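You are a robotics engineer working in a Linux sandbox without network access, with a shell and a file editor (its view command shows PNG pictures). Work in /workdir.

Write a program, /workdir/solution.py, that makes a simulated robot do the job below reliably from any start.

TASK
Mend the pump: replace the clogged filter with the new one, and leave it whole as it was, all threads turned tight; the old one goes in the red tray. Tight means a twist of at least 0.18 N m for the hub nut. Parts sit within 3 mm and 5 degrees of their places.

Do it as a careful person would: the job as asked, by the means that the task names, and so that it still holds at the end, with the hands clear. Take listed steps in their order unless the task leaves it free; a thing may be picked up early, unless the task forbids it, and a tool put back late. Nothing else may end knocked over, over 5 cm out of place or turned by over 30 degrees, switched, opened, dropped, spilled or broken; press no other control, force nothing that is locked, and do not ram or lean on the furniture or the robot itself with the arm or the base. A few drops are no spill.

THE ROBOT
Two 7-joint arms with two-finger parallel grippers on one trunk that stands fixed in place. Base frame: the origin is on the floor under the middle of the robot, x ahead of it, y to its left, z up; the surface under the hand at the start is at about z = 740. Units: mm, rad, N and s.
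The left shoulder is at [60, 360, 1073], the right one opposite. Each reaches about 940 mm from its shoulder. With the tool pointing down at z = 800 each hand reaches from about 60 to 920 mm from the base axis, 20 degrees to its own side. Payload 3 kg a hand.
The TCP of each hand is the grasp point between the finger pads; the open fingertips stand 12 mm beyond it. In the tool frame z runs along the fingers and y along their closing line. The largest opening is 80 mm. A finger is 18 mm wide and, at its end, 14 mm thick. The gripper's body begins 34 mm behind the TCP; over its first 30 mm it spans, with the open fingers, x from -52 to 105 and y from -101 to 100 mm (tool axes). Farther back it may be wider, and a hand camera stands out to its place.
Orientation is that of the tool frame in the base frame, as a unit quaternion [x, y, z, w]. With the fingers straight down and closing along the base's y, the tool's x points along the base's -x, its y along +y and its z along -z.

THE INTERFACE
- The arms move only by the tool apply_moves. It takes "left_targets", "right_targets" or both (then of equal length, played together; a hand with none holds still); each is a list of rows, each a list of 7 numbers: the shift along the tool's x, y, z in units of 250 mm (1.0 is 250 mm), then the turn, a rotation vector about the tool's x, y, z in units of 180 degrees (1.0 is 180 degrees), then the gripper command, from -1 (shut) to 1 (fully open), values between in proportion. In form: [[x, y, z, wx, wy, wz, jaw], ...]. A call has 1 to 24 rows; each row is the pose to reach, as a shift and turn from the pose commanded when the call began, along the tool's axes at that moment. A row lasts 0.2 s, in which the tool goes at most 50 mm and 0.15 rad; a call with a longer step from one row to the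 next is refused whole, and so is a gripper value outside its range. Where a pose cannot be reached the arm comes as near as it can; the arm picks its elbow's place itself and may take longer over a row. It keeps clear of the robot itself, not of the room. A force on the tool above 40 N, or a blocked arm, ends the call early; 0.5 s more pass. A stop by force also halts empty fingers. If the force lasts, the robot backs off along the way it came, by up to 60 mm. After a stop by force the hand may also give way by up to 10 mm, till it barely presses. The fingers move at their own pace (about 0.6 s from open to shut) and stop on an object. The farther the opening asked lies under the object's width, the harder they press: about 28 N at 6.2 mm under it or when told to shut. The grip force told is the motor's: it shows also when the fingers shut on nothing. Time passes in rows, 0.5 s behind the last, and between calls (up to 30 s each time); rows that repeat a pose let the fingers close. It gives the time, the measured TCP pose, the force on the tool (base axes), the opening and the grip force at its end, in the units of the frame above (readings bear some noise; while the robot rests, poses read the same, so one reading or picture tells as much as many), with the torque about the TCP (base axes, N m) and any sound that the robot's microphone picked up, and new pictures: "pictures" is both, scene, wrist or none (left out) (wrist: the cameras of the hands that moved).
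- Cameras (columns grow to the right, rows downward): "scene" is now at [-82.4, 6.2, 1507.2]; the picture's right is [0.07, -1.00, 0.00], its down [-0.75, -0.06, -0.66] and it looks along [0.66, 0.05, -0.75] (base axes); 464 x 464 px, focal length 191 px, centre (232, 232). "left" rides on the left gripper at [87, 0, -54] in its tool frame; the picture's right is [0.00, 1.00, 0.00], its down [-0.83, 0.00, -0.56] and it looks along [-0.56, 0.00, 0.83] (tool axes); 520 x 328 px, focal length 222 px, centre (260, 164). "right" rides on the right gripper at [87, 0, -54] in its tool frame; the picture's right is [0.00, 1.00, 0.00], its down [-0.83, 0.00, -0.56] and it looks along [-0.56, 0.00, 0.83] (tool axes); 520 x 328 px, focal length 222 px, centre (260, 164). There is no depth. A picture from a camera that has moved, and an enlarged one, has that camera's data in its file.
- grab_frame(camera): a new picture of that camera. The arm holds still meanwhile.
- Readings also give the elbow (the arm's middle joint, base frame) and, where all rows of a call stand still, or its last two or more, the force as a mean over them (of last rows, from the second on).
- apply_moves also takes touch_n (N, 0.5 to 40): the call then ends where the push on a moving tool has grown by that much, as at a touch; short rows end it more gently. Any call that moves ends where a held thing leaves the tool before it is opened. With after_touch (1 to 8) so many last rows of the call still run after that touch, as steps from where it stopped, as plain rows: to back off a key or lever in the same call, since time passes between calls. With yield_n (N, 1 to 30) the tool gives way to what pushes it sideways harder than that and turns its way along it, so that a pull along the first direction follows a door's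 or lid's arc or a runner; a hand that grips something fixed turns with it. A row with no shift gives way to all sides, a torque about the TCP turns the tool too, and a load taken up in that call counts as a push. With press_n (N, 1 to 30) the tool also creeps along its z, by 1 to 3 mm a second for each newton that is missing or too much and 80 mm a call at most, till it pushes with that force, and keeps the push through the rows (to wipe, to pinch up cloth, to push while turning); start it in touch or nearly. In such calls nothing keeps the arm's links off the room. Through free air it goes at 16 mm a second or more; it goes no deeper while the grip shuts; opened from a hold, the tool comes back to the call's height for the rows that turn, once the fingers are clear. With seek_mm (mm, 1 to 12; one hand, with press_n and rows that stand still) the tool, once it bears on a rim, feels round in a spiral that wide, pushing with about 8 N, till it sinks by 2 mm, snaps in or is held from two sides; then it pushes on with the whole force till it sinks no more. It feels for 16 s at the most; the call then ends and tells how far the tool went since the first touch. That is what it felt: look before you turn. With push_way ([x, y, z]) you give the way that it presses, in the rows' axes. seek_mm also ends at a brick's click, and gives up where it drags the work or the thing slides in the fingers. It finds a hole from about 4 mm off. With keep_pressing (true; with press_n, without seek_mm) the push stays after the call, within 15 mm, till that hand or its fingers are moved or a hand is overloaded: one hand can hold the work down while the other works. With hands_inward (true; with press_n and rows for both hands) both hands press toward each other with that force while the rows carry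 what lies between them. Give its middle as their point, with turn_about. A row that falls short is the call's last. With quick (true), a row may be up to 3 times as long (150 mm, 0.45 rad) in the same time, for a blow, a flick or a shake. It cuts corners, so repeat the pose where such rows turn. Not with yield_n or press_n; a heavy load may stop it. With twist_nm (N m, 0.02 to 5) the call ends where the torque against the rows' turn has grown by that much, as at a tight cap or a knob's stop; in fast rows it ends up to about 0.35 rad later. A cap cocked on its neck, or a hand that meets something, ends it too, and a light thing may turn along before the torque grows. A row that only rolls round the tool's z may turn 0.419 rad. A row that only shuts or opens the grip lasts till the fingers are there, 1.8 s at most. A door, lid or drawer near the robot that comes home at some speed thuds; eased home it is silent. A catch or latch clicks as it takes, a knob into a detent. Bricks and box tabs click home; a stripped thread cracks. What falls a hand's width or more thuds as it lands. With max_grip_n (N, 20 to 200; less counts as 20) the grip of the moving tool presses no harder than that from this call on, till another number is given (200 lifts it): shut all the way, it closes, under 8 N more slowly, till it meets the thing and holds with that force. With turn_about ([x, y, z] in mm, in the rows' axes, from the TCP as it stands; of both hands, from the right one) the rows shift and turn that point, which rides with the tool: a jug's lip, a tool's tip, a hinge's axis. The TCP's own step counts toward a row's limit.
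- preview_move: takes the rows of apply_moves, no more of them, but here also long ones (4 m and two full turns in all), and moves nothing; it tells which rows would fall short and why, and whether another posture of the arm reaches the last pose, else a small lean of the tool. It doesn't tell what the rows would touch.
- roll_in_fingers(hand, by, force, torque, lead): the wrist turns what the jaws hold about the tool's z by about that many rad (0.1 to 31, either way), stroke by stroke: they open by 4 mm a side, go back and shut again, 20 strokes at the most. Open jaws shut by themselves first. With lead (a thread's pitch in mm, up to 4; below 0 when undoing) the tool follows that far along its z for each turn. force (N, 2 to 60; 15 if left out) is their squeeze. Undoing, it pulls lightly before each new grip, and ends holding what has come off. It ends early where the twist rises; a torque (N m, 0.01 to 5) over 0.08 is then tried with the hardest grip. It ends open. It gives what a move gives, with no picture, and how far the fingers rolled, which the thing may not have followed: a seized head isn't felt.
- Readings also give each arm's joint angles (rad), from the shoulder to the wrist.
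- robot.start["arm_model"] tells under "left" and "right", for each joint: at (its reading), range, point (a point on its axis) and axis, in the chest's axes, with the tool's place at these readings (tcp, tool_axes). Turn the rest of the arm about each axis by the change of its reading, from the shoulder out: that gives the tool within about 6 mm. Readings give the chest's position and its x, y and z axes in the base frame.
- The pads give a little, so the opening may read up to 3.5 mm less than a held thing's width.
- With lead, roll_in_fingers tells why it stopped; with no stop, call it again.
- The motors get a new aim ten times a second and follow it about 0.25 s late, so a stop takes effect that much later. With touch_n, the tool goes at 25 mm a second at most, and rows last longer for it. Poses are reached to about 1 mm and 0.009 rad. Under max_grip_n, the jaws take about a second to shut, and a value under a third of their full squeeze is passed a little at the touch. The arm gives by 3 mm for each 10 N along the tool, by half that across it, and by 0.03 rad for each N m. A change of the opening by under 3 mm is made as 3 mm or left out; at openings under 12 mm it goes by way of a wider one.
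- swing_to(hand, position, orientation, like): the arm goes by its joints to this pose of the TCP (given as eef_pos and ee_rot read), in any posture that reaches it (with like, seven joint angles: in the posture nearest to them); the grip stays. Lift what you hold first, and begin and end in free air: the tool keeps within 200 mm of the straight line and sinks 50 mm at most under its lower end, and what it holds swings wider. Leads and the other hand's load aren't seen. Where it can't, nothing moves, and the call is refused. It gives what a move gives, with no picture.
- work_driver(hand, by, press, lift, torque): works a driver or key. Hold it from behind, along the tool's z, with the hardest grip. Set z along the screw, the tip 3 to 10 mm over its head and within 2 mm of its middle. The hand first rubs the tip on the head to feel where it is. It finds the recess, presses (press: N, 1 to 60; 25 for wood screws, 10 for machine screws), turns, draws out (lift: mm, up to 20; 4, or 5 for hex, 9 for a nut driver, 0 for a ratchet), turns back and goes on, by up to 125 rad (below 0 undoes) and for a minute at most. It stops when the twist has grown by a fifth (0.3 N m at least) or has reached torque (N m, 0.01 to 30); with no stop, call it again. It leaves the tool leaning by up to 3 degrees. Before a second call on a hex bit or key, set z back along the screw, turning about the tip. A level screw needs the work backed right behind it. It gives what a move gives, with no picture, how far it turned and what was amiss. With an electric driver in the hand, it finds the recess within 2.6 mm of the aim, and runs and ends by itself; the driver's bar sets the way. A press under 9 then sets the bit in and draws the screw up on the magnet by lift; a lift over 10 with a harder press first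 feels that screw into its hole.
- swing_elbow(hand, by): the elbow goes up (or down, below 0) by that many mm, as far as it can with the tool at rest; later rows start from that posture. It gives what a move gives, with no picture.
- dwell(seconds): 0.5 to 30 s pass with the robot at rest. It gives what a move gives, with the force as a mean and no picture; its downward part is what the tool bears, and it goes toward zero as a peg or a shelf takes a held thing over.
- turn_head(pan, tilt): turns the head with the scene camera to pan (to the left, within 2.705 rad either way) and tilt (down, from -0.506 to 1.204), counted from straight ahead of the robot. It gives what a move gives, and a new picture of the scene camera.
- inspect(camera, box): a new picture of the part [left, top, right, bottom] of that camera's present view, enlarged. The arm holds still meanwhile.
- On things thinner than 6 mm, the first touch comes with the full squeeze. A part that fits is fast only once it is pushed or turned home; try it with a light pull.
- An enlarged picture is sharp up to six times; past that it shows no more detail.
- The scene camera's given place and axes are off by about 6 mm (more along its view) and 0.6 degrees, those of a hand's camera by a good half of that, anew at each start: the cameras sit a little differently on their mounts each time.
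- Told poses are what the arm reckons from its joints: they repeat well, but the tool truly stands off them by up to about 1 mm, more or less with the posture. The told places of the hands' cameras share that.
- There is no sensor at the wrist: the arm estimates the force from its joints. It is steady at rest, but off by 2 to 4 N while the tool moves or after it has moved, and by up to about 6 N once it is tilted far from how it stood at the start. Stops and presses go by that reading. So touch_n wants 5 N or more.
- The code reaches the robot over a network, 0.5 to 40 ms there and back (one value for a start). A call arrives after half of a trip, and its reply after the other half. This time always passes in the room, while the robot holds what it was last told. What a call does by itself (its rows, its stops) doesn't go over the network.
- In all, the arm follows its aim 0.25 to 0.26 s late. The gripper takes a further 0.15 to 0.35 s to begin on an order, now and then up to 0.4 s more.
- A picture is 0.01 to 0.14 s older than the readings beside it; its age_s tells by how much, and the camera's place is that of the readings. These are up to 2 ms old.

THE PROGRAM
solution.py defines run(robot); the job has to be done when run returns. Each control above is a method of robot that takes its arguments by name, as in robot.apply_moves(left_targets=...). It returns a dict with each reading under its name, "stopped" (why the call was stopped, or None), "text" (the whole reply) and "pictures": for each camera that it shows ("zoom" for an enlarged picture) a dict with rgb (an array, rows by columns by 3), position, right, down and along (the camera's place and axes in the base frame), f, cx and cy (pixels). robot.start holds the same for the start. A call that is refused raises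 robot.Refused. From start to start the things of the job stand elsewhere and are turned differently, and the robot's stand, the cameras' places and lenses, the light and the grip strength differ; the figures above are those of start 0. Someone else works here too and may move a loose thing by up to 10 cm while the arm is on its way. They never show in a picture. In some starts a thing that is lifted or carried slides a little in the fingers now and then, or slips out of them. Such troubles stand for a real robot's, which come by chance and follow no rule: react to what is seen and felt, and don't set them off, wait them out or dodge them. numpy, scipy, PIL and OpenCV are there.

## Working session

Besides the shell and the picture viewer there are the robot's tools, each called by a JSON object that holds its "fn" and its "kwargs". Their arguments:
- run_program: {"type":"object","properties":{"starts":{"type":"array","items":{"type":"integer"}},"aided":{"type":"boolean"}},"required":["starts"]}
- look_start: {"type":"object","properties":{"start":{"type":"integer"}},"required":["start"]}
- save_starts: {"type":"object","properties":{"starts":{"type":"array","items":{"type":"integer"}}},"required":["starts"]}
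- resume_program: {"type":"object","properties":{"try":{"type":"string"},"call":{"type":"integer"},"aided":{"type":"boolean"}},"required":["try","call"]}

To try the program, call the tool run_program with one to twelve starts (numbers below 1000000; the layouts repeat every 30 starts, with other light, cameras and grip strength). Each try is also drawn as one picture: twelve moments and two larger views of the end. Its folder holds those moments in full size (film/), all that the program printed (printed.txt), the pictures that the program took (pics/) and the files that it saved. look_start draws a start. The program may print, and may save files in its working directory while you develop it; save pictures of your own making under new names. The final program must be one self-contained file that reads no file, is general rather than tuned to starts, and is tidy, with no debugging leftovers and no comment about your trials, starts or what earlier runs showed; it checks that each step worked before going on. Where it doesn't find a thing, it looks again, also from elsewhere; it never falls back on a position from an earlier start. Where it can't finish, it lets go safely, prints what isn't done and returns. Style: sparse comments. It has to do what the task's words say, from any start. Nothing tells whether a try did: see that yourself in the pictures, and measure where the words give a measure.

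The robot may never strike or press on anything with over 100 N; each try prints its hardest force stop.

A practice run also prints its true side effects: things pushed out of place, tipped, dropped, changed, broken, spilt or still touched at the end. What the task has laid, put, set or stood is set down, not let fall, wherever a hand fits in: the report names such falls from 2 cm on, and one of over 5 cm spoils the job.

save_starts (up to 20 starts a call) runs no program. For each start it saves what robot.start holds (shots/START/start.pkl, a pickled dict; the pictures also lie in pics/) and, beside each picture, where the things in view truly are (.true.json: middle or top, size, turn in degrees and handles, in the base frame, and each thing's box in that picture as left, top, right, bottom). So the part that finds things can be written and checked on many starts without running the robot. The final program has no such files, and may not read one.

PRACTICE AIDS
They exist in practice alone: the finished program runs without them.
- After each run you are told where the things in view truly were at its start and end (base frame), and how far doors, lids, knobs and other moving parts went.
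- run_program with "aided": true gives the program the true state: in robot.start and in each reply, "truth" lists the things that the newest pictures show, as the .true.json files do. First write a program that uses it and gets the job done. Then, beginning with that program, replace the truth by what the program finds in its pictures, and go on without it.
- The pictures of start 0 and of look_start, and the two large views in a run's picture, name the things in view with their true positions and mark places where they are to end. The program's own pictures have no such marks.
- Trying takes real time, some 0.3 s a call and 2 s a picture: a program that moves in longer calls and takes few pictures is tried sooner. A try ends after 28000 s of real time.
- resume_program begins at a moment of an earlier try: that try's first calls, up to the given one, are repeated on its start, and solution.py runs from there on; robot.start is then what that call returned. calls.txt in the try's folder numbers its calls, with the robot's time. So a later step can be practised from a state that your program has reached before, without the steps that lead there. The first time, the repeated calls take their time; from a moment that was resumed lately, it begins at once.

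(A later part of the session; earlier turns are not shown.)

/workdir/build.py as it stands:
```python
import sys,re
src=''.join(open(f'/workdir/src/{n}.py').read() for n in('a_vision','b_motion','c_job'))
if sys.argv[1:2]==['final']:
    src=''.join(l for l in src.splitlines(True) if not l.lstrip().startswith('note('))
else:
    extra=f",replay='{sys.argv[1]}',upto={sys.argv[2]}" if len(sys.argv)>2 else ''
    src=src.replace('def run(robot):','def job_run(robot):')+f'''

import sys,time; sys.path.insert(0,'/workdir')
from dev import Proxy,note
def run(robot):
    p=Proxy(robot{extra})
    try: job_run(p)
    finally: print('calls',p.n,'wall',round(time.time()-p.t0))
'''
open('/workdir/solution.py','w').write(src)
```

```bash
cd /workdir; ls; wc -l src/*.py build.py dev.py; cat src/a_vision.py
```

```text
__pycache__
build.py
dev.py
exp_reasm.py
keep
lib.py
meas.py
meas2.py
mont.py
ortho.py
ov.py
pics
rep.py
runs
shots
snaps.py
solution.py
src
start0
tab.py
tf.py
tf2.py
tf3.py
tf4.py
tf5.py
tf6.py
tp.py
tv.py
  416 src/a_vision.py
  187 src/b_motion.py
  451 src/c_job.py
   16 build.py
   38 dev.py
 1108 total
"""Replace the dishwasher pump's clogged filter. Units: mm, rad, N."""
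from dataclasses import dataclass, field

import cv2
import numpy as np
from scipy.ndimage import gaussian_filter1d
from scipy.spatial.transform import Rotation

UP = np.array([0.0, 0.0, 1.0])
DOWN = np.diag([-1.0, 1.0, -1.0])
TABLE = 740.0

# Heights over the pump's gasket.
FILTER_SEAT, COLLAR_TOP, SHOULDER, THREAD_START, STUD_TOP = -7.0, 27.0, 46.0, 53.5, 61.0
GASKET_HEIGHT = 61.0
PITCH = 1.25


def turn(vector):
    return Rotation.from_rotvec(vector).as_matrix()


def rotvec(matrix):
    return Rotation.from_matrix(matrix).as_rotvec()


def wrap(angle, period=2 * np.pi):
    return (angle + period / 2) % period - period / 2


def heading(angle):
    return np.array([np.cos(angle), np.sin(angle), 0.0])


def lean(axis):
    """The shortest turn that takes the vertical to this axis."""
    across = np.cross(UP, axis)
    sine = np.linalg.norm(across)
    return turn(across * np.arctan2(sine, axis[2]) / max(sine, 1e-9))


def at_height(point, z):
    return np.array([point[0], point[1], z], float)


def flat_distance(a, b):
    return float(np.hypot(a[0] - b[0], a[1] - b[1]))


@dataclass
class Pose:
    pos: np.ndarray
    rot: np.ndarray = field(default_factory=lambda: np.eye(3))

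    def __matmul__(self, other):
        return Pose(self.pos + self.rot @ other.pos, self.rot @ other.rot)

    def inverse(self):
        return Pose(-self.rot.T @ self.pos, self.rot.T)

    def nudged(self, change):
        return self @ Pose(change[:3], turn(change[3:]))

    def raised(self, by):
        return Pose(self.pos + by * UP, self.rot)

    def along(self, by):
        return Pose(self.pos + by * self.axis, self.rot)

    def turned_to(self, yaw):
        return Pose(self.pos, lean(self.axis) @ turn(UP * yaw))

    @property
    def axis(self):
        return self.rot[:, 2]

    @property
    def tilt(self):
        return float(np.arccos(np.clip(self.rot[2, 2], -1, 1)))

    @property
    def yaw(self):
        level = lean(self.axis).T @ self.rot
        return float(np.arctan2(level[1, 0], level[0, 0]))


def upright(pos, yaw=0.0):
    return Pose(np.array(pos, float), turn(UP * yaw))


class View:
    """A picture; mount is its camera's error in its own axes, and hue the wood's as that camera sees it."""

    def __init__(self, picture, mount=np.zeros(6), hue=None):
        self.rgb = picture["rgb"].astype(np.float32)
        axes = np.array([picture["right"], picture["down"], picture["along"]], float).T
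        self.camera = Pose(np.array(picture["position"], float), axes).nudged(mount)
        self.focal = picture["f"]
        self.middle = np.array([picture["cx"], picture["cy"]]) - 0.5
        self.hue = self.table_hue() if hue is None else hue

    def pixels(self, points):
        local = (points - self.camera.pos) @ self.camera.rot
        return local[..., :2] / np.maximum(local[..., 2:], 1e-3) * self.focal + self.middle

    def colours(self, points):
        """The colours seen at a grid of points; NaN outside the picture."""
        pixels = np.clip(self.pixels(points), -9, 9999).astype(np.float32)
        return cv2.remap(self.rgb, pixels, None, cv2.INTER_LINEAR, borderValue=(np.nan,) * 3)

    def table_hue(self):
        """The commonest warm hue on the table."""
        x, y = np.mgrid[300:800:12.0, -500:500:12.0]
        logs = np.log(self.colours(np.stack([x, y, np.full_like(x, TABLE)], -1)) + 4).reshape(-1, 3)
        hues = (logs - logs.mean(1, keepdims=True))[np.nan_to_num(logs[:, 0] - logs[:, 2]) > 0.16]
        if not len(hues):
            return np.array([0.24, 0.04, -0.28])
        alike = np.linalg.norm(hues[::5, None] - hues, axis=-1) < 0.07
        return hues[alike[alike.sum(1).argmax()]].mean(0)

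    def wood(self):
        """The table's log colour in this picture."""
        logs = np.log(self.rgb[::4, ::4].reshape(-1, 3) + 4)
        light = logs.mean(1)
        wooden = np.linalg.norm(logs - light[:, None] - self.hue, axis=1) < 0.08
        return self.hue + np.percentile(light[wooden] if wooden.sum() > 50 else light, 60)


class Plan:
    """A view laid onto a level plane, as log colour against the table's wood."""

    def __init__(self, view, middle, reach, z, step=2.0):
        self.step = step
        ticks = np.arange(-reach, reach + step, step)
        x, y = np.meshgrid(middle[0] + ticks, middle[1] + ticks, indexing="ij")
        self.points = np.stack([x, y, np.full_like(x, z)], -1)
        logs = np.log(view.colours(self.points) + 4)
        self.seen = np.isfinite(logs).all(-1)
        self.tint = np.where(self.seen[..., None], logs - view.wood(), 0).astype(np.float32)

    def likeness(self, tint, spread):
        """How near the colours are to this one; spread is for brightness and for hue."""
        off = self.tint - np.float32(tint)
        light = off.mean(-1)
        hue = np.linalg.norm(off - light[..., None], axis=-1)
        return np.exp(-0.5 * ((light / spread[0]) ** 2 + (hue / spread[1]) ** 2)) * self.seen

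    def bare(self):
        return self.likeness((0, 0, 0), (0.25, 0.09)) > 0.3

    def distances(self, point):
        return np.linalg.norm(self.points[..., :2] - point[:2], axis=-1)

    def stencil(self, reach):
        ticks = np.arange(-np.ceil(reach / self.step), np.ceil(reach / self.step) + 1) * self.step
        return np.meshgrid(ticks, ticks, indexing="ij")

    @staticmethod
    def contrast(image, inside, outside):
        kernel = inside / max(inside.sum(), 1) - outside / max(outside.sum(), 1)
        return cv2.filter2D(image.astype(np.float32), -1, kernel.astype(np.float32),
                            borderType=cv2.BORDER_CONSTANT)

    def round_score(self, image, high, low):
        """How far one ring stands out from another, in most directions."""
        x, y = self.stencil(max(high + low))
        radius = np.hypot(x, y)
        sector = np.floor(np.arctan2(y, x) / (np.pi / 4)) % 8
        scores = [self.contrast(image, (sector == k) & (radius >= high[0]) & (radius <= high[1]),
                                (sector == k) & (radius >= low[0]) & (radius <= low[1]))
                  for k in range(8)]
        return np.sort(scores, axis=0)[1:6].mean(0)

    def peaks(self, score, least, count):
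        score = score.copy()
        found = []
        for _ in range(count):
            cell = np.unravel_index(score.argmax(), score.shape)
            if score[cell] < least:
                break
            found.append(self.points[cell])
            score[self.distances(self.points[cell]) < 30] = -1
        return found


@dataclass
class Outline:
    """A wall's ground plan between two heights; its tone (RGB weights) rises along the normals."""
    points: np.ndarray
    normals: np.ndarray
    low: float
    high: float
    tone: tuple = None


def circle(radius, low, high, tone, count=72):
    normals = np.array([heading(a)[:2] for a in np.arange(count) * 2 * np.pi / count])
    return Outline(normals * radius, normals, low, high, tone)


def blade(tone):
    along = np.arange(28.0, 136.0, 4.0)
    side = np.column_stack([along, 17.3 - 0.0443 * along])
    signs = [(1, 1), (1, -1), (-1, 1), (-1, -1)]
    return Outline(np.vstack([side * s for s in signs]),
                   np.vstack([np.tile((0.0, s[1]), (len(side), 1)) for s in signs]), 1.4, 12.3, tone)


LIGHTER, DARKER, WARMER = (0.34, 0.33, 0.33), (-0.34, -0.33, -0.33), (0.7, 0.0, -0.7)


@dataclass(frozen=True, eq=False)
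class Part:
    """A part's frame lies in the middle of its underside, with z along its bore.

    From afar, it shows as a ring of its tint at the height of its face, beside a ring of another colour.
    It is gripped across its width, with the TCP at the height hold. It looks the same after a turn by period.
    """
    name: str
    outlines: tuple
    tint: tuple
    spread: tuple
    rings: tuple
    face: float
    height: float = 0.0
    width: float = 0.0
    hold: float = 0.0
    period: float = 0.0


PUMP = Part("pump", (circle(78.8, 0, 0, LIGHTER, 120), circle(72.3, 0, 0, DARKER, 120)),
            (), (), ((65, 70.5), (73.5, 78)), 0.0)
NUT = Part("hub nut", (circle(16.1, 3.5, 19, LIGHTER), circle(4.2, 19, 19, LIGHTER, 24)),
           (-1.5, -1.3, -1.0), (0.6, 0.35), ((7, 15), (22, 30)), 11.0, 19.0, 33.0, 14.0)
ARM = Part("spray arm", (blade(WARMER), circle(8.6, 19, 19, LIGHTER, 48), circle(20.9, 0, 19, WARMER, 48)),
           (-0.7, -0.25, 0.35), (0.5, 0.25), ((11, 19), (1, 7)), 19.0, 19.0, 42.0, 14.0, np.pi)
NEW = Part("new filter", (circle(61.3, 1, 4, (0, 0, -1), 96), circle(13.6, 31, 31, LIGHTER, 48)),
           (-0.1, 0.1, 0.45), (0.4, 0.2), ((34, 58), (66, 75)), 3.0, 31.0, 41.0, 28.0, np.pi / 3)
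OLD = Part("clogged filter", (circle(61.3, 1, 4, None, 96), circle(13.6, 31, 31, LIGHTER, 48)),
           (-0.65, -0.8, -1.05), (0.4, 0.2), ((34, 58), (66, 75)), 3.0, 31.0, 41.0, 28.0)


def trace(view, outline, pose, window):
    """Looks across an outline for its edge. Gives rows of: ray (3), point (2), normal (2), height."""
    eye = (pose.inverse() @ view.camera).pos
    facing = ((eye[:2] - outline.points) * outline.normals).sum(1) > 0
    heights = np.where(facing, outline.low, outline.high)
    pixel = np.linalg.norm(eye) / view.focal
    step = pixel / 4
    half = int(window / step) + 6
    base = np.column_stack([outline.points, heights]) @ pose.rot.T + pose.pos
    across = outline.normals @ pose.rot[:, :2].T * step
    colours = view.colours(base[:, None] + across[:, None] * np.arange(-half, half + 1)[:, None])
    seen = np.isfinite(colours).all((1, 2))
    slopes = gaussian_filter1d(np.nan_to_num(colours), 2.5, axis=1, order=1, mode="nearest") * 4
    slopes = slopes @ outline.tone if outline.tone else np.linalg.norm(slopes, axis=-1) / 1.7
    peak = (slopes * (1 - 0.5 * np.linspace(-1, 1, 2 * half + 1) ** 2))[:, 2:-2].argmax(1) + 2
    rows = np.arange(len(peak))
    peak += np.sign(slopes[rows, peak + 1] - slopes[rows, peak - 1]).astype(int) * (
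        np.maximum(slopes[rows, peak + 1], slopes[rows, peak - 1]) > slopes[rows, peak])
    before, top, after = (slopes[rows, peak + k] for k in (-1, 0, 1))
    shift = np.clip(0.5 * (after - before) / np.maximum(2 * top - before - after, 1e-6), -1, 1)
    rays = (base + across * (peak + shift - half)[:, None] - view.camera.pos) @ view.camera.rot
    marks = np.column_stack([rays, outline.points, outline.normals, heights])
    return marks[seen & (top > 3.5)], int(seen.sum())


def misfit(marks, camera, pose):
    eye = pose.inverse() @ camera
    rays = marks[:, :3] @ eye.rot.T
    hits = eye.pos[:2] + rays[:, :2] * ((marks[:, 7] - eye.pos[2]) / rays[:, 2])[:, None]
    return ((hits - marks[:, 3:5]) * marks[:, 5:7]).sum(1)


def fit(views, outlines, guess, play, mount_play=(0,) * 6, windows=(6, 4, 2.5, 1.5)):
    """Fits a pose, and the camera's mount if that has play, to the edges in the views.

    Gives the pose, the mount's change and, for each outline, the share of it that was found.
    """
    scale = np.array([*play, *mount_play], float)
    free = np.flatnonzero(scale)
    cameras = [view.camera for view in views]
    state = np.zeros(12)

    def misfits(at):
        pose = guess.nudged(at[:6] * scale[:6])
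        eyes = [camera.nudged(at[6:] * scale[6:]) for camera in cameras]
        return [misfit(marks, eyes[i], pose) for i, marks, _ in traced]

    for window in windows:
        pose = guess.nudged(state[:6] * scale[:6])
        for view, camera in zip(views, cameras):
            view.camera = camera.nudged(state[6:] * scale[6:])
        traced = [(i, *trace(view, outline, pose, window))
                  for outline in outlines for i, view in enumerate(views)]
        for softness in (window / 2, window / 4, window / 4, window / 5):
            errors = np.concatenate(misfits(state))
            slopes = np.column_stack([(np.concatenate(misfits(state + 1e-3 * np.eye(12)[k])) - errors) / 1e-3
                                      for k in free])
            weighted = slopes.T / (1 + (errors / softness) ** 2) ** 2
            state[free] -= np.linalg.solve(weighted @ slopes + np.eye(len(free)), weighted @ errors + state[free])
    near = np.reshape([(abs(e) < 0.7).sum() for e in misfits(state)], (len(outlines), -1)).sum(1)
    seen = np.reshape([count for _, _, count in traced], (len(outlines), -1)).sum(1)
    for view, camera in zip(views, cameras):
        view.camera = camera
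    return guess.nudged(state[:6] * scale[:6]), state[6:] * scale[6:], near / np.maximum(seen, 20)


def with_ribs(view, pose):
    """The filter's pose with its x along a rib."""
    angles = np.radians(np.arange(0, 360, 0.5))
    spokes = np.array([heading(a) for a in angles])
    points = spokes[:, None] * np.arange(28.0, 55.0)[:, None] + 3.5 * UP
    light = np.median(np.nan_to_num(view.colours(points @ pose.rot.T + pose.pos).mean(-1)), axis=1)
    lines = gaussian_filter1d(light, 2, mode="wrap") - gaussian_filter1d(light, 8, mode="wrap")
    folded = np.sort(lines.reshape(6, -1), axis=0)[1:5].mean(0)
    return pose.nudged(np.array([0, 0, 0, 0, 0, wrap(angles[folded.argmax()], np.pi / 3)]))


def with_blades(view, pose):
    """The spray arm's pose with its x along the blades."""
    angles = np.radians(np.arange(180.0))
    spokes = np.array([heading(a) for a in angles])
    points = spokes[:, None] * np.r_[-130:-40:3.0, 40:130:3.0][:, None] + 10 * UP
    logs = np.log(view.colours(points @ pose.rot.T + pose.pos) + 4) - view.wood()
    seen = np.isfinite(logs).all(-1)
    blue = np.nan_to_num(logs[..., 2] - logs[..., 0]) > 0.8
    score = gaussian_filter1d(blue.sum(1) / np.maximum(seen.sum(1), 10), 4, mode="wrap")
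    return pose.nudged(np.array([0, 0, 0, 0, 0, angles[score.argmax()]]))


def spot(view, part, middle, reach, foot, count=4):
    """Rough poses of things that look like the part, with its underside at this height."""
    plan = Plan(view, middle, reach + 80, foot + part.face)
    image = plan.likeness(part.tint, part.spread) if part.tint else plan.tint.mean(-1)
    score = np.where(plan.distances(middle) < reach, plan.round_score(image, *part.rings), -1)
    return [upright(at_height(point, foot)) for point in plan.peaks(score, 0.15, count)]


def recognise(view, part, guess, loose=False, least=0.5):
    """The part's exact pose near the guess, or None; a loose part may lie aslant and at another height."""
    if part is ARM:
        guess = with_blades(view, guess)
    play = (8, 8, 6 * loose, 0.15 * loose, 0.15 * loose, 0.1 * (part is ARM))
    pose, _, shares = fit([view], part.outlines, guess, play, windows=(8, 6, 4, 2.5, 1.5))
    if shares[:2].min() < least:
        return None
    return with_ribs(view, pose) if part is NEW else pose


def on_spindle(view, part, guess):
    """The pose of a part whose bore is round the spindle, or None."""
    if part is ARM:
        guess = with_blades(view, guess)
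    outlines = part.outlines[:1] + part.outlines[2:]
    pose, _, shares = fit([view], outlines, guess, (0.3, 0.3, 6, 0.02, 0.02, 0.1 * (part is ARM)))
    note("spindle", part.name, pose.pos, shares)
    if shares[0] < 0.4:
        return None
    return with_ribs(view, pose) if part is NEW else pose


def in_fingers(view, part, tool, held):
    """The part's pose in the tool, or None; small changes are within the error of the fit."""
    play = (3, 1.5, 3, 0.02, 0.1, 0.05 * (part is ARM))
    slides = [(0, 0, 0)] + [(x, z, pitch) for x in (0, -5, 5) for z in (0, -6) for pitch in (0, -0.2, 0.2, -0.45, 0.45)]
    fits = []
    for x, z, pitch in slides:
        guess = tool @ Pose(np.array([x, 0, z], float), turn((0, pitch, 0))) @ held
        pose, _, shares = fit([view], part.outlines, guess, play, windows=(5, 3, 2, 1.2))
        fits.append((min(shares[0] / 0.5, shares[1] / 0.7), tool.inverse() @ pose))
        if fits[0][0] > 1:
            break
    quality, seen = max(fits, key=lambda entry: entry[0])
    if quality < 0.7:
        return None
    change = held.inverse() @ seen
    same = np.hypot(*change.pos[:2]) < 1.2 and abs(change.pos[2]) < 1.8 and change.tilt < 0.03
    return held if same else seen


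def spot_tray(view, middle, reach):
    """The middle of the red tray, or None; a part of it may be hidden."""
    plan = Plan(view, middle, reach + 130, TABLE + 22, 3.0)
    red = plan.tint[..., 0] - plan.tint[..., 1] > 0.55
    image = red.astype(float) - plan.bare()
    x, y = plan.stencil(145)
    scores = []
    for angle in np.radians(np.arange(0, 90, 5)):
        out = np.maximum(abs(x * np.cos(angle) + y * np.sin(angle)), abs(y * np.cos(angle) - x * np.sin(angle)))
        scores.append(plan.contrast(image, (out > 62) & (out < 85), (out > 85) & (out < 105)))
    score = np.where(plan.distances(middle) < reach, np.max(scores, axis=0), -1)
    found = plan.peaks(score, 0.7, 1)
    return at_height(found[0], TABLE) if found else None


def free_place(view, pump, shoulder, length, taken):
    """The best pose on bare table for a thing of this length, beside the pump and in easy reach."""
    plan = Plan(view, pump, 600, TABLE, 4.0)
    bare = cv2.morphologyEx(plan.bare().astype(np.uint8), cv2.MORPH_CLOSE, np.ones((2, 2), np.uint8))
    for point in taken:
        bare[plan.distances(point) < 40] = 0
    room = cv2.distanceTransform(bare, cv2.DIST_L2, 5) * plan.step
    away, reach = plan.distances(pump), plan.distances(shoulder)
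    cost = (0.08 * away + 2.0 * np.maximum(265 - away, 0) + 0.3 * np.maximum(abs(reach - 520) - 140, 0)
            + 0.3 * np.maximum(plan.points[..., :2] - pump[:2], 0).sum(-1))
    x, y = plan.stencil(length / 2)
    options = []
    for yaw in np.radians(np.arange(0, 180, 15)):
        line = (abs(y * np.cos(yaw) - x * np.sin(yaw)) < plan.step) & (np.hypot(x, y) <= length / 2)
        least = cv2.erode(room, line.astype(np.uint8))
        score = np.where(least > 40, np.minimum(least, 85) - cost, -np.inf)
        cell = np.unravel_index(score.argmax(), score.shape)
        options.append((score[cell], yaw, cell))
    score, yaw, cell = max(options)
    return upright(plan.points[cell], yaw) if np.isfinite(score) else None
```

```bash
cd /workdir; cat src/b_motion.py; cat build.py dev.py
```

```text
class Trouble(Exception):
    """The job cannot go on."""


class Slip(Exception):
    """The part has left the fingers."""


class Rig:
    """The robot, with its latest readings and its scene camera."""

    def __init__(self, robot):
        self.robot = robot
        self.readings = dict(robot.start)
        self.hue = View(robot.start["pictures"]["scene"]).hue
        self.box = None

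    def call(self, control, **arguments):
        reply = getattr(self.robot, control)(**arguments)
        self.readings.update(reply)
        return reply

    def overview(self):
        """An enlarged picture of the table."""
        if self.box is None:
            view = View(self.call("turn_head", pan=0.0, tilt=0.85)["pictures"]["scene"])
            corners = view.pixels(np.array([(x, y, TABLE) for x in (220, 900) for y in (-620, 620)], float))
            size = view.rgb.shape[1::-1]
            self.box = [int(edge) for edge in (*np.maximum(corners.min(0), 0), *np.minimum(corners.max(0), size))]
        return View(self.call("inspect", camera="scene", box=self.box)["pictures"]["zoom"], hue=self.hue)


class Hand:
    """One arm. Its poses have z up along the fingers, so that upright means pointing down."""

    def __init__(self, rig, side):
        self.rig, self.side = rig, side
        self.sign = 1 if side == "left" else -1
        self.shoulder = np.array([60.0, 360.0 * self.sign, 1073.0])
        self.hue = View(rig.robot.start["pictures"][side]).hue
        self.mount = np.zeros(6)
        self.jaw = 1.0
        self.pump = None
        self.part = None
        self.held = None

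    def reading(self, name):
        return self.rig.readings[f"{self.side}_{name}"]

    @property
    def pose(self):
        rot = Rotation.from_quat(self.reading("ee_rot")).as_matrix()
        return Pose(np.array(self.reading("eef_pos"), float), rot @ DOWN)

    @property
    def gap(self):
        return self.reading("finger_gap")

    @property
    def twist(self):
        return self.reading("wrist_torque")[2]

    @property
    def load(self):
        """The pose of the part in the fingers."""
        return self.pose @ self.held

    @property
    def clear_height(self):
        """From this height on, the fingers and what they hold pass over the pump."""
        return TABLE + GASKET_HEIGHT + STUD_TOP + 15 + max(-self.held.pos[2] if self.part else 0, 12)

    def at_spindle(self, pose):
        return flat_distance(pose.pos, self.pump.pos) < 10

    def bearing(self, point):
        return float(np.arctan2(point[1] - self.shoulder[1], point[0] - self.shoulder[0]))

    def wrist_middle(self, point):
        """The yaw at which the wrist stands in the middle of its range."""
        return self.bearing(point) - 0.87 * self.sign

    def easiest(self, pose, period):
        """Of the poses that differ by turns of this period, the one that suits the wrist."""
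        turns = wrap(pose.yaw - self.bearing(pose.pos) + 0.3 * self.sign, period)
        return pose.turned_to(self.bearing(pose.pos) - 0.3 * self.sign + turns)

    def over(self, point, z):
        return upright(at_height(point, z), self.bearing(point))

    def look(self):
        return View(self.rig.call("grab_frame", camera=self.side)["pictures"][self.side], self.mount, self.hue)

    def row(self, pose):
        change = self.pose.inverse() @ pose
        return [*(DOWN @ change.pos / 250), *(DOWN @ rotvec(change.rot) / np.pi), self.jaw]

    def still(self, count=1):
        return [[0.0] * 6 + [self.jaw]] * count

    def play(self, rows, **options):
        """Tells whether the rows ran to their end."""
        rows = [[float(number) for number in row] for row in rows]
        reply = self.rig.call("apply_moves", **{f"{self.side}_targets": rows}, **options)
        if self.part and ("left the tool" in (reply["stopped"] or "") or self.gap < self.part.width - 9):
            self.part = None
            raise Slip
        if any("out of reach" in key for key in reply):
            raise Trouble("a pose is out of reach")
        return not reply["stopped"]

    def move(self, goal, step=45.0, **options):
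        """Goes straight to a pose, never winding the wrist past its ends. Tells whether it got there."""
        ends = []
        for pose in (self.pose, goal):
            middle = self.wrist_middle(pose.pos)
            ends.append(np.array([*pose.pos, *rotvec(lean(pose.axis)), middle + wrap(pose.yaw - middle)]))
        way = ends[1] - ends[0]
        turning = np.linalg.norm(way[3:6]) + abs(way[6])
        count = int(max(np.linalg.norm(way[:3]) / step, turning / 0.14)) + 1
        stages = [ends[0] + way * min(k / count, 1) for k in range(1, count + 2)]
        poses = [Pose(stage[:3], turn(stage[3:6]) @ turn(UP * stage[6])) for stage in stages]
        return all(self.play([self.row(pose) for pose in poses[first:first + 21]], **options)
                   for first in range(0, len(poses), 21))

    def go(self, goal, step=45.0):
        if not self.move(goal, step):
            raise Trouble(f"the {self.side} hand is blocked")

    def travel(self, goal):
        """Goes to a pose by a way that clears the pump."""
        start = self.pose
        if flat_distance(start.pos, goal.pos) > 15 or np.linalg.norm(rotvec(start.rot.T @ goal.rot)) > 0.15:
            clear = self.clear_height
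            if start.pos[2] < clear - 5:
                self.go(start.raised(clear - start.pos[2]))
            if goal.pos[2] < clear - 5:
                self.go(goal.raised(clear - goal.pos[2]))
        self.go(goal)

    def unwind(self):
        """Near the shoulder the first and third joints wind up against each other; this undoes it."""
        joints = self.reading("joint angles")
        if abs(joints[2]) < 0.55 or flat_distance(self.pose.pos, self.shoulder) > 560:
            return
        self.go(self.over(self.pose.pos, max(self.pose.pos[2], 950)))
        like = [-self.sign * self.bearing(self.pose.pos), joints[1] * np.cos(joints[2]), 0, joints[3], 0, joints[5], 0]
        try:
            self.rig.call("swing_to", hand=self.side, position=self.reading("eef_pos"),
                          orientation=self.reading("ee_rot"), like=[float(angle) for angle in like])
        except self.rig.robot.Refused:
            pass
        note("unwind", joints, self.reading("joint angles"))

    def feel(self, goal, force=7.0):
        """Goes slowly to a pose, or till it touches something."""
        for _ in range(3):
            start = self.pose
            if self.move(goal, 4.0, touch_n=force) or np.linalg.norm(self.pose.pos - start.pos) < 2:
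                break

    def roll(self, angle, rise=0.0, pace=0.4, **options):
        """Turns about the fingers' axis, anticlockwise from above. Tells whether it got there."""
        count = int(np.ceil(abs(angle) / pace))
        return self.play([[0, 0, -rise * k / count / 250, 0, 0, -angle * k / count / np.pi, self.jaw]
                          for k in range(1, count + 1)], **options)

    def set_gap(self, gap):
        """Sets the opening for the moves to come."""
        self.part = None
        self.jaw = min(gap / 40 - 1, 1.0)

    def open(self, gap):
        self.set_gap(gap)
        self.play(self.still())

    def shut(self, part):
        """Tells whether the fingers stopped at the part's width."""
        self.jaw = -1.0
        self.play(self.still())
        return abs(self.gap - part.width + 1) < 4

    def rest(self):
        self.set_gap(80)
        self.travel(upright((480, 400 * self.sign, 1040)))
import sys,re
src=''.join(open(f'/workdir/src/{n}.py').read() for n in('a_vision','b_motion','c_job'))
if sys.argv[1:2]==['final']:
    src=''.join(l for l in src.splitlines(True) if not l.lstrip().startswith('note('))
else:
    extra=f",replay='{sys.argv[1]}',upto={sys.argv[2]}" if len(sys.argv)>2 else ''
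    src=src.replace('def run(robot):','def job_run(robot):')+f'''

import sys,time; sys.path.insert(0,'/workdir')
from dev import Proxy,note
def run(robot):
    p=Proxy(robot{extra})
    try: job_run(p)
    finally: print('calls',p.n,'wall',round(time.time()-p.t0))
'''
open('/workdir/solution.py','w').write(src)
import sys,time,pickle,os,traceback,numpy as np
np.set_printoptions(precision=2,suppress=True,linewidth=200)
LOG=[None]
def note(*a):
    if LOG[0]: print('  #',*a,file=LOG[0],flush=True)
SHORT={'hub nut':'N','blue spray arm':'A','new filter':'F','clogged filter':'O','dishwasher pump':'P','red tray':'T','spare part board':'B','pump leaflet':'L'}
class Proxy:
    def __init__(s,robot,replay=None,upto=0,calls=900,wall=2700):
        s.r=robot; s.Refused=robot.Refused; s.n=0; s.t0=time.time(); s.calls=calls; s.wall=wall; s.upto=upto; s.truth={}
        LOG[0]=open('log.txt','w'); s.out=open('replies.pkl','wb')
        s.old=open(f'/workdir/runs/{replay}/replies.pkl','rb') if replay else None
        s.start=pickle.load(s.old)[1] if replay else robot.start
        pickle.dump(('start',s.start),s.out); s.hand='right'; s.changes(s.start)
    def changes(s,r):
        o=[]
        for t in r.get('truth') or []:
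            if t['name'] not in SHORT: continue
            v=f"{SHORT[t['name']]}{[int(c) for c in t['centre']]} y{t.get('yaw',0):.0f} t{t.get('tilt',0)} f{t['foot_top_z'][0]:.0f}".replace(', ',',')
            if s.truth.get(t['name'])!=v: s.truth[t['name']]=v; o.append(v)
        if o: print('  TRUE',' '.join(o),file=LOG[0],flush=True)
    def __getattr__(s,name):
        def f(**kw):
            s.n+=1
            if s.n>s.calls or time.time()-s.t0>s.wall: raise RuntimeError('budget')
            if s.n<=s.upto:
                nm,r=pickle.load(s.old); assert nm==name,(s.n,nm,name)
            else: r=getattr(s.r,name)(**kw)
            pickle.dump((name,r),s.out); s.out.flush()
            if 'left_targets' in kw or kw.get('camera')=='left' or kw.get('hand')=='left': s.hand='left'
            elif 'right_targets' in kw or kw.get('camera')=='right' or kw.get('hand')=='right': s.hand='right'
            h=s.hand; st=[x.name for x in traceback.extract_stack()[:-1] if x.filename.endswith('solution.py') and x.name not in('run','call','play','<lambda>','<genexpr>','deliver','move','job_run')]
            rows=kw.get(h+'_targets'); opt={k:v for k,v in kw.items() if not k.endswith('targets') and k!='camera'}
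            ex=[f'{k}={v}' for k,v in r.items() if not k.startswith(('left_','right_','chest','head','text','pictures','truth','time_s','stopped','left joints','right joints'))]
            if name in('grab_frame','inspect'): print(s.n,name,kw.get('camera'),'>'.join(st[-3:]),file=LOG[0],flush=True)
            else: print(s.n,r.get('time_s'),'>'.join(st[-3:]),h[0],len(rows) if rows else name,opt or '',r.get(h+'_eef_pos'),'q3,7',r[h+'_joint angles'][2],r[h+'_joint angles'][6],'F',r.get(h+'_contact_force'),'Tz',r[h+'_wrist_torque'][2],'g',r.get(h+'_finger_gap'),(r.get('stopped') or '')[:60],*[e[:200] for e in ex],file=LOG[0],flush=True)
            s.changes(r)
            return r
        return f
```

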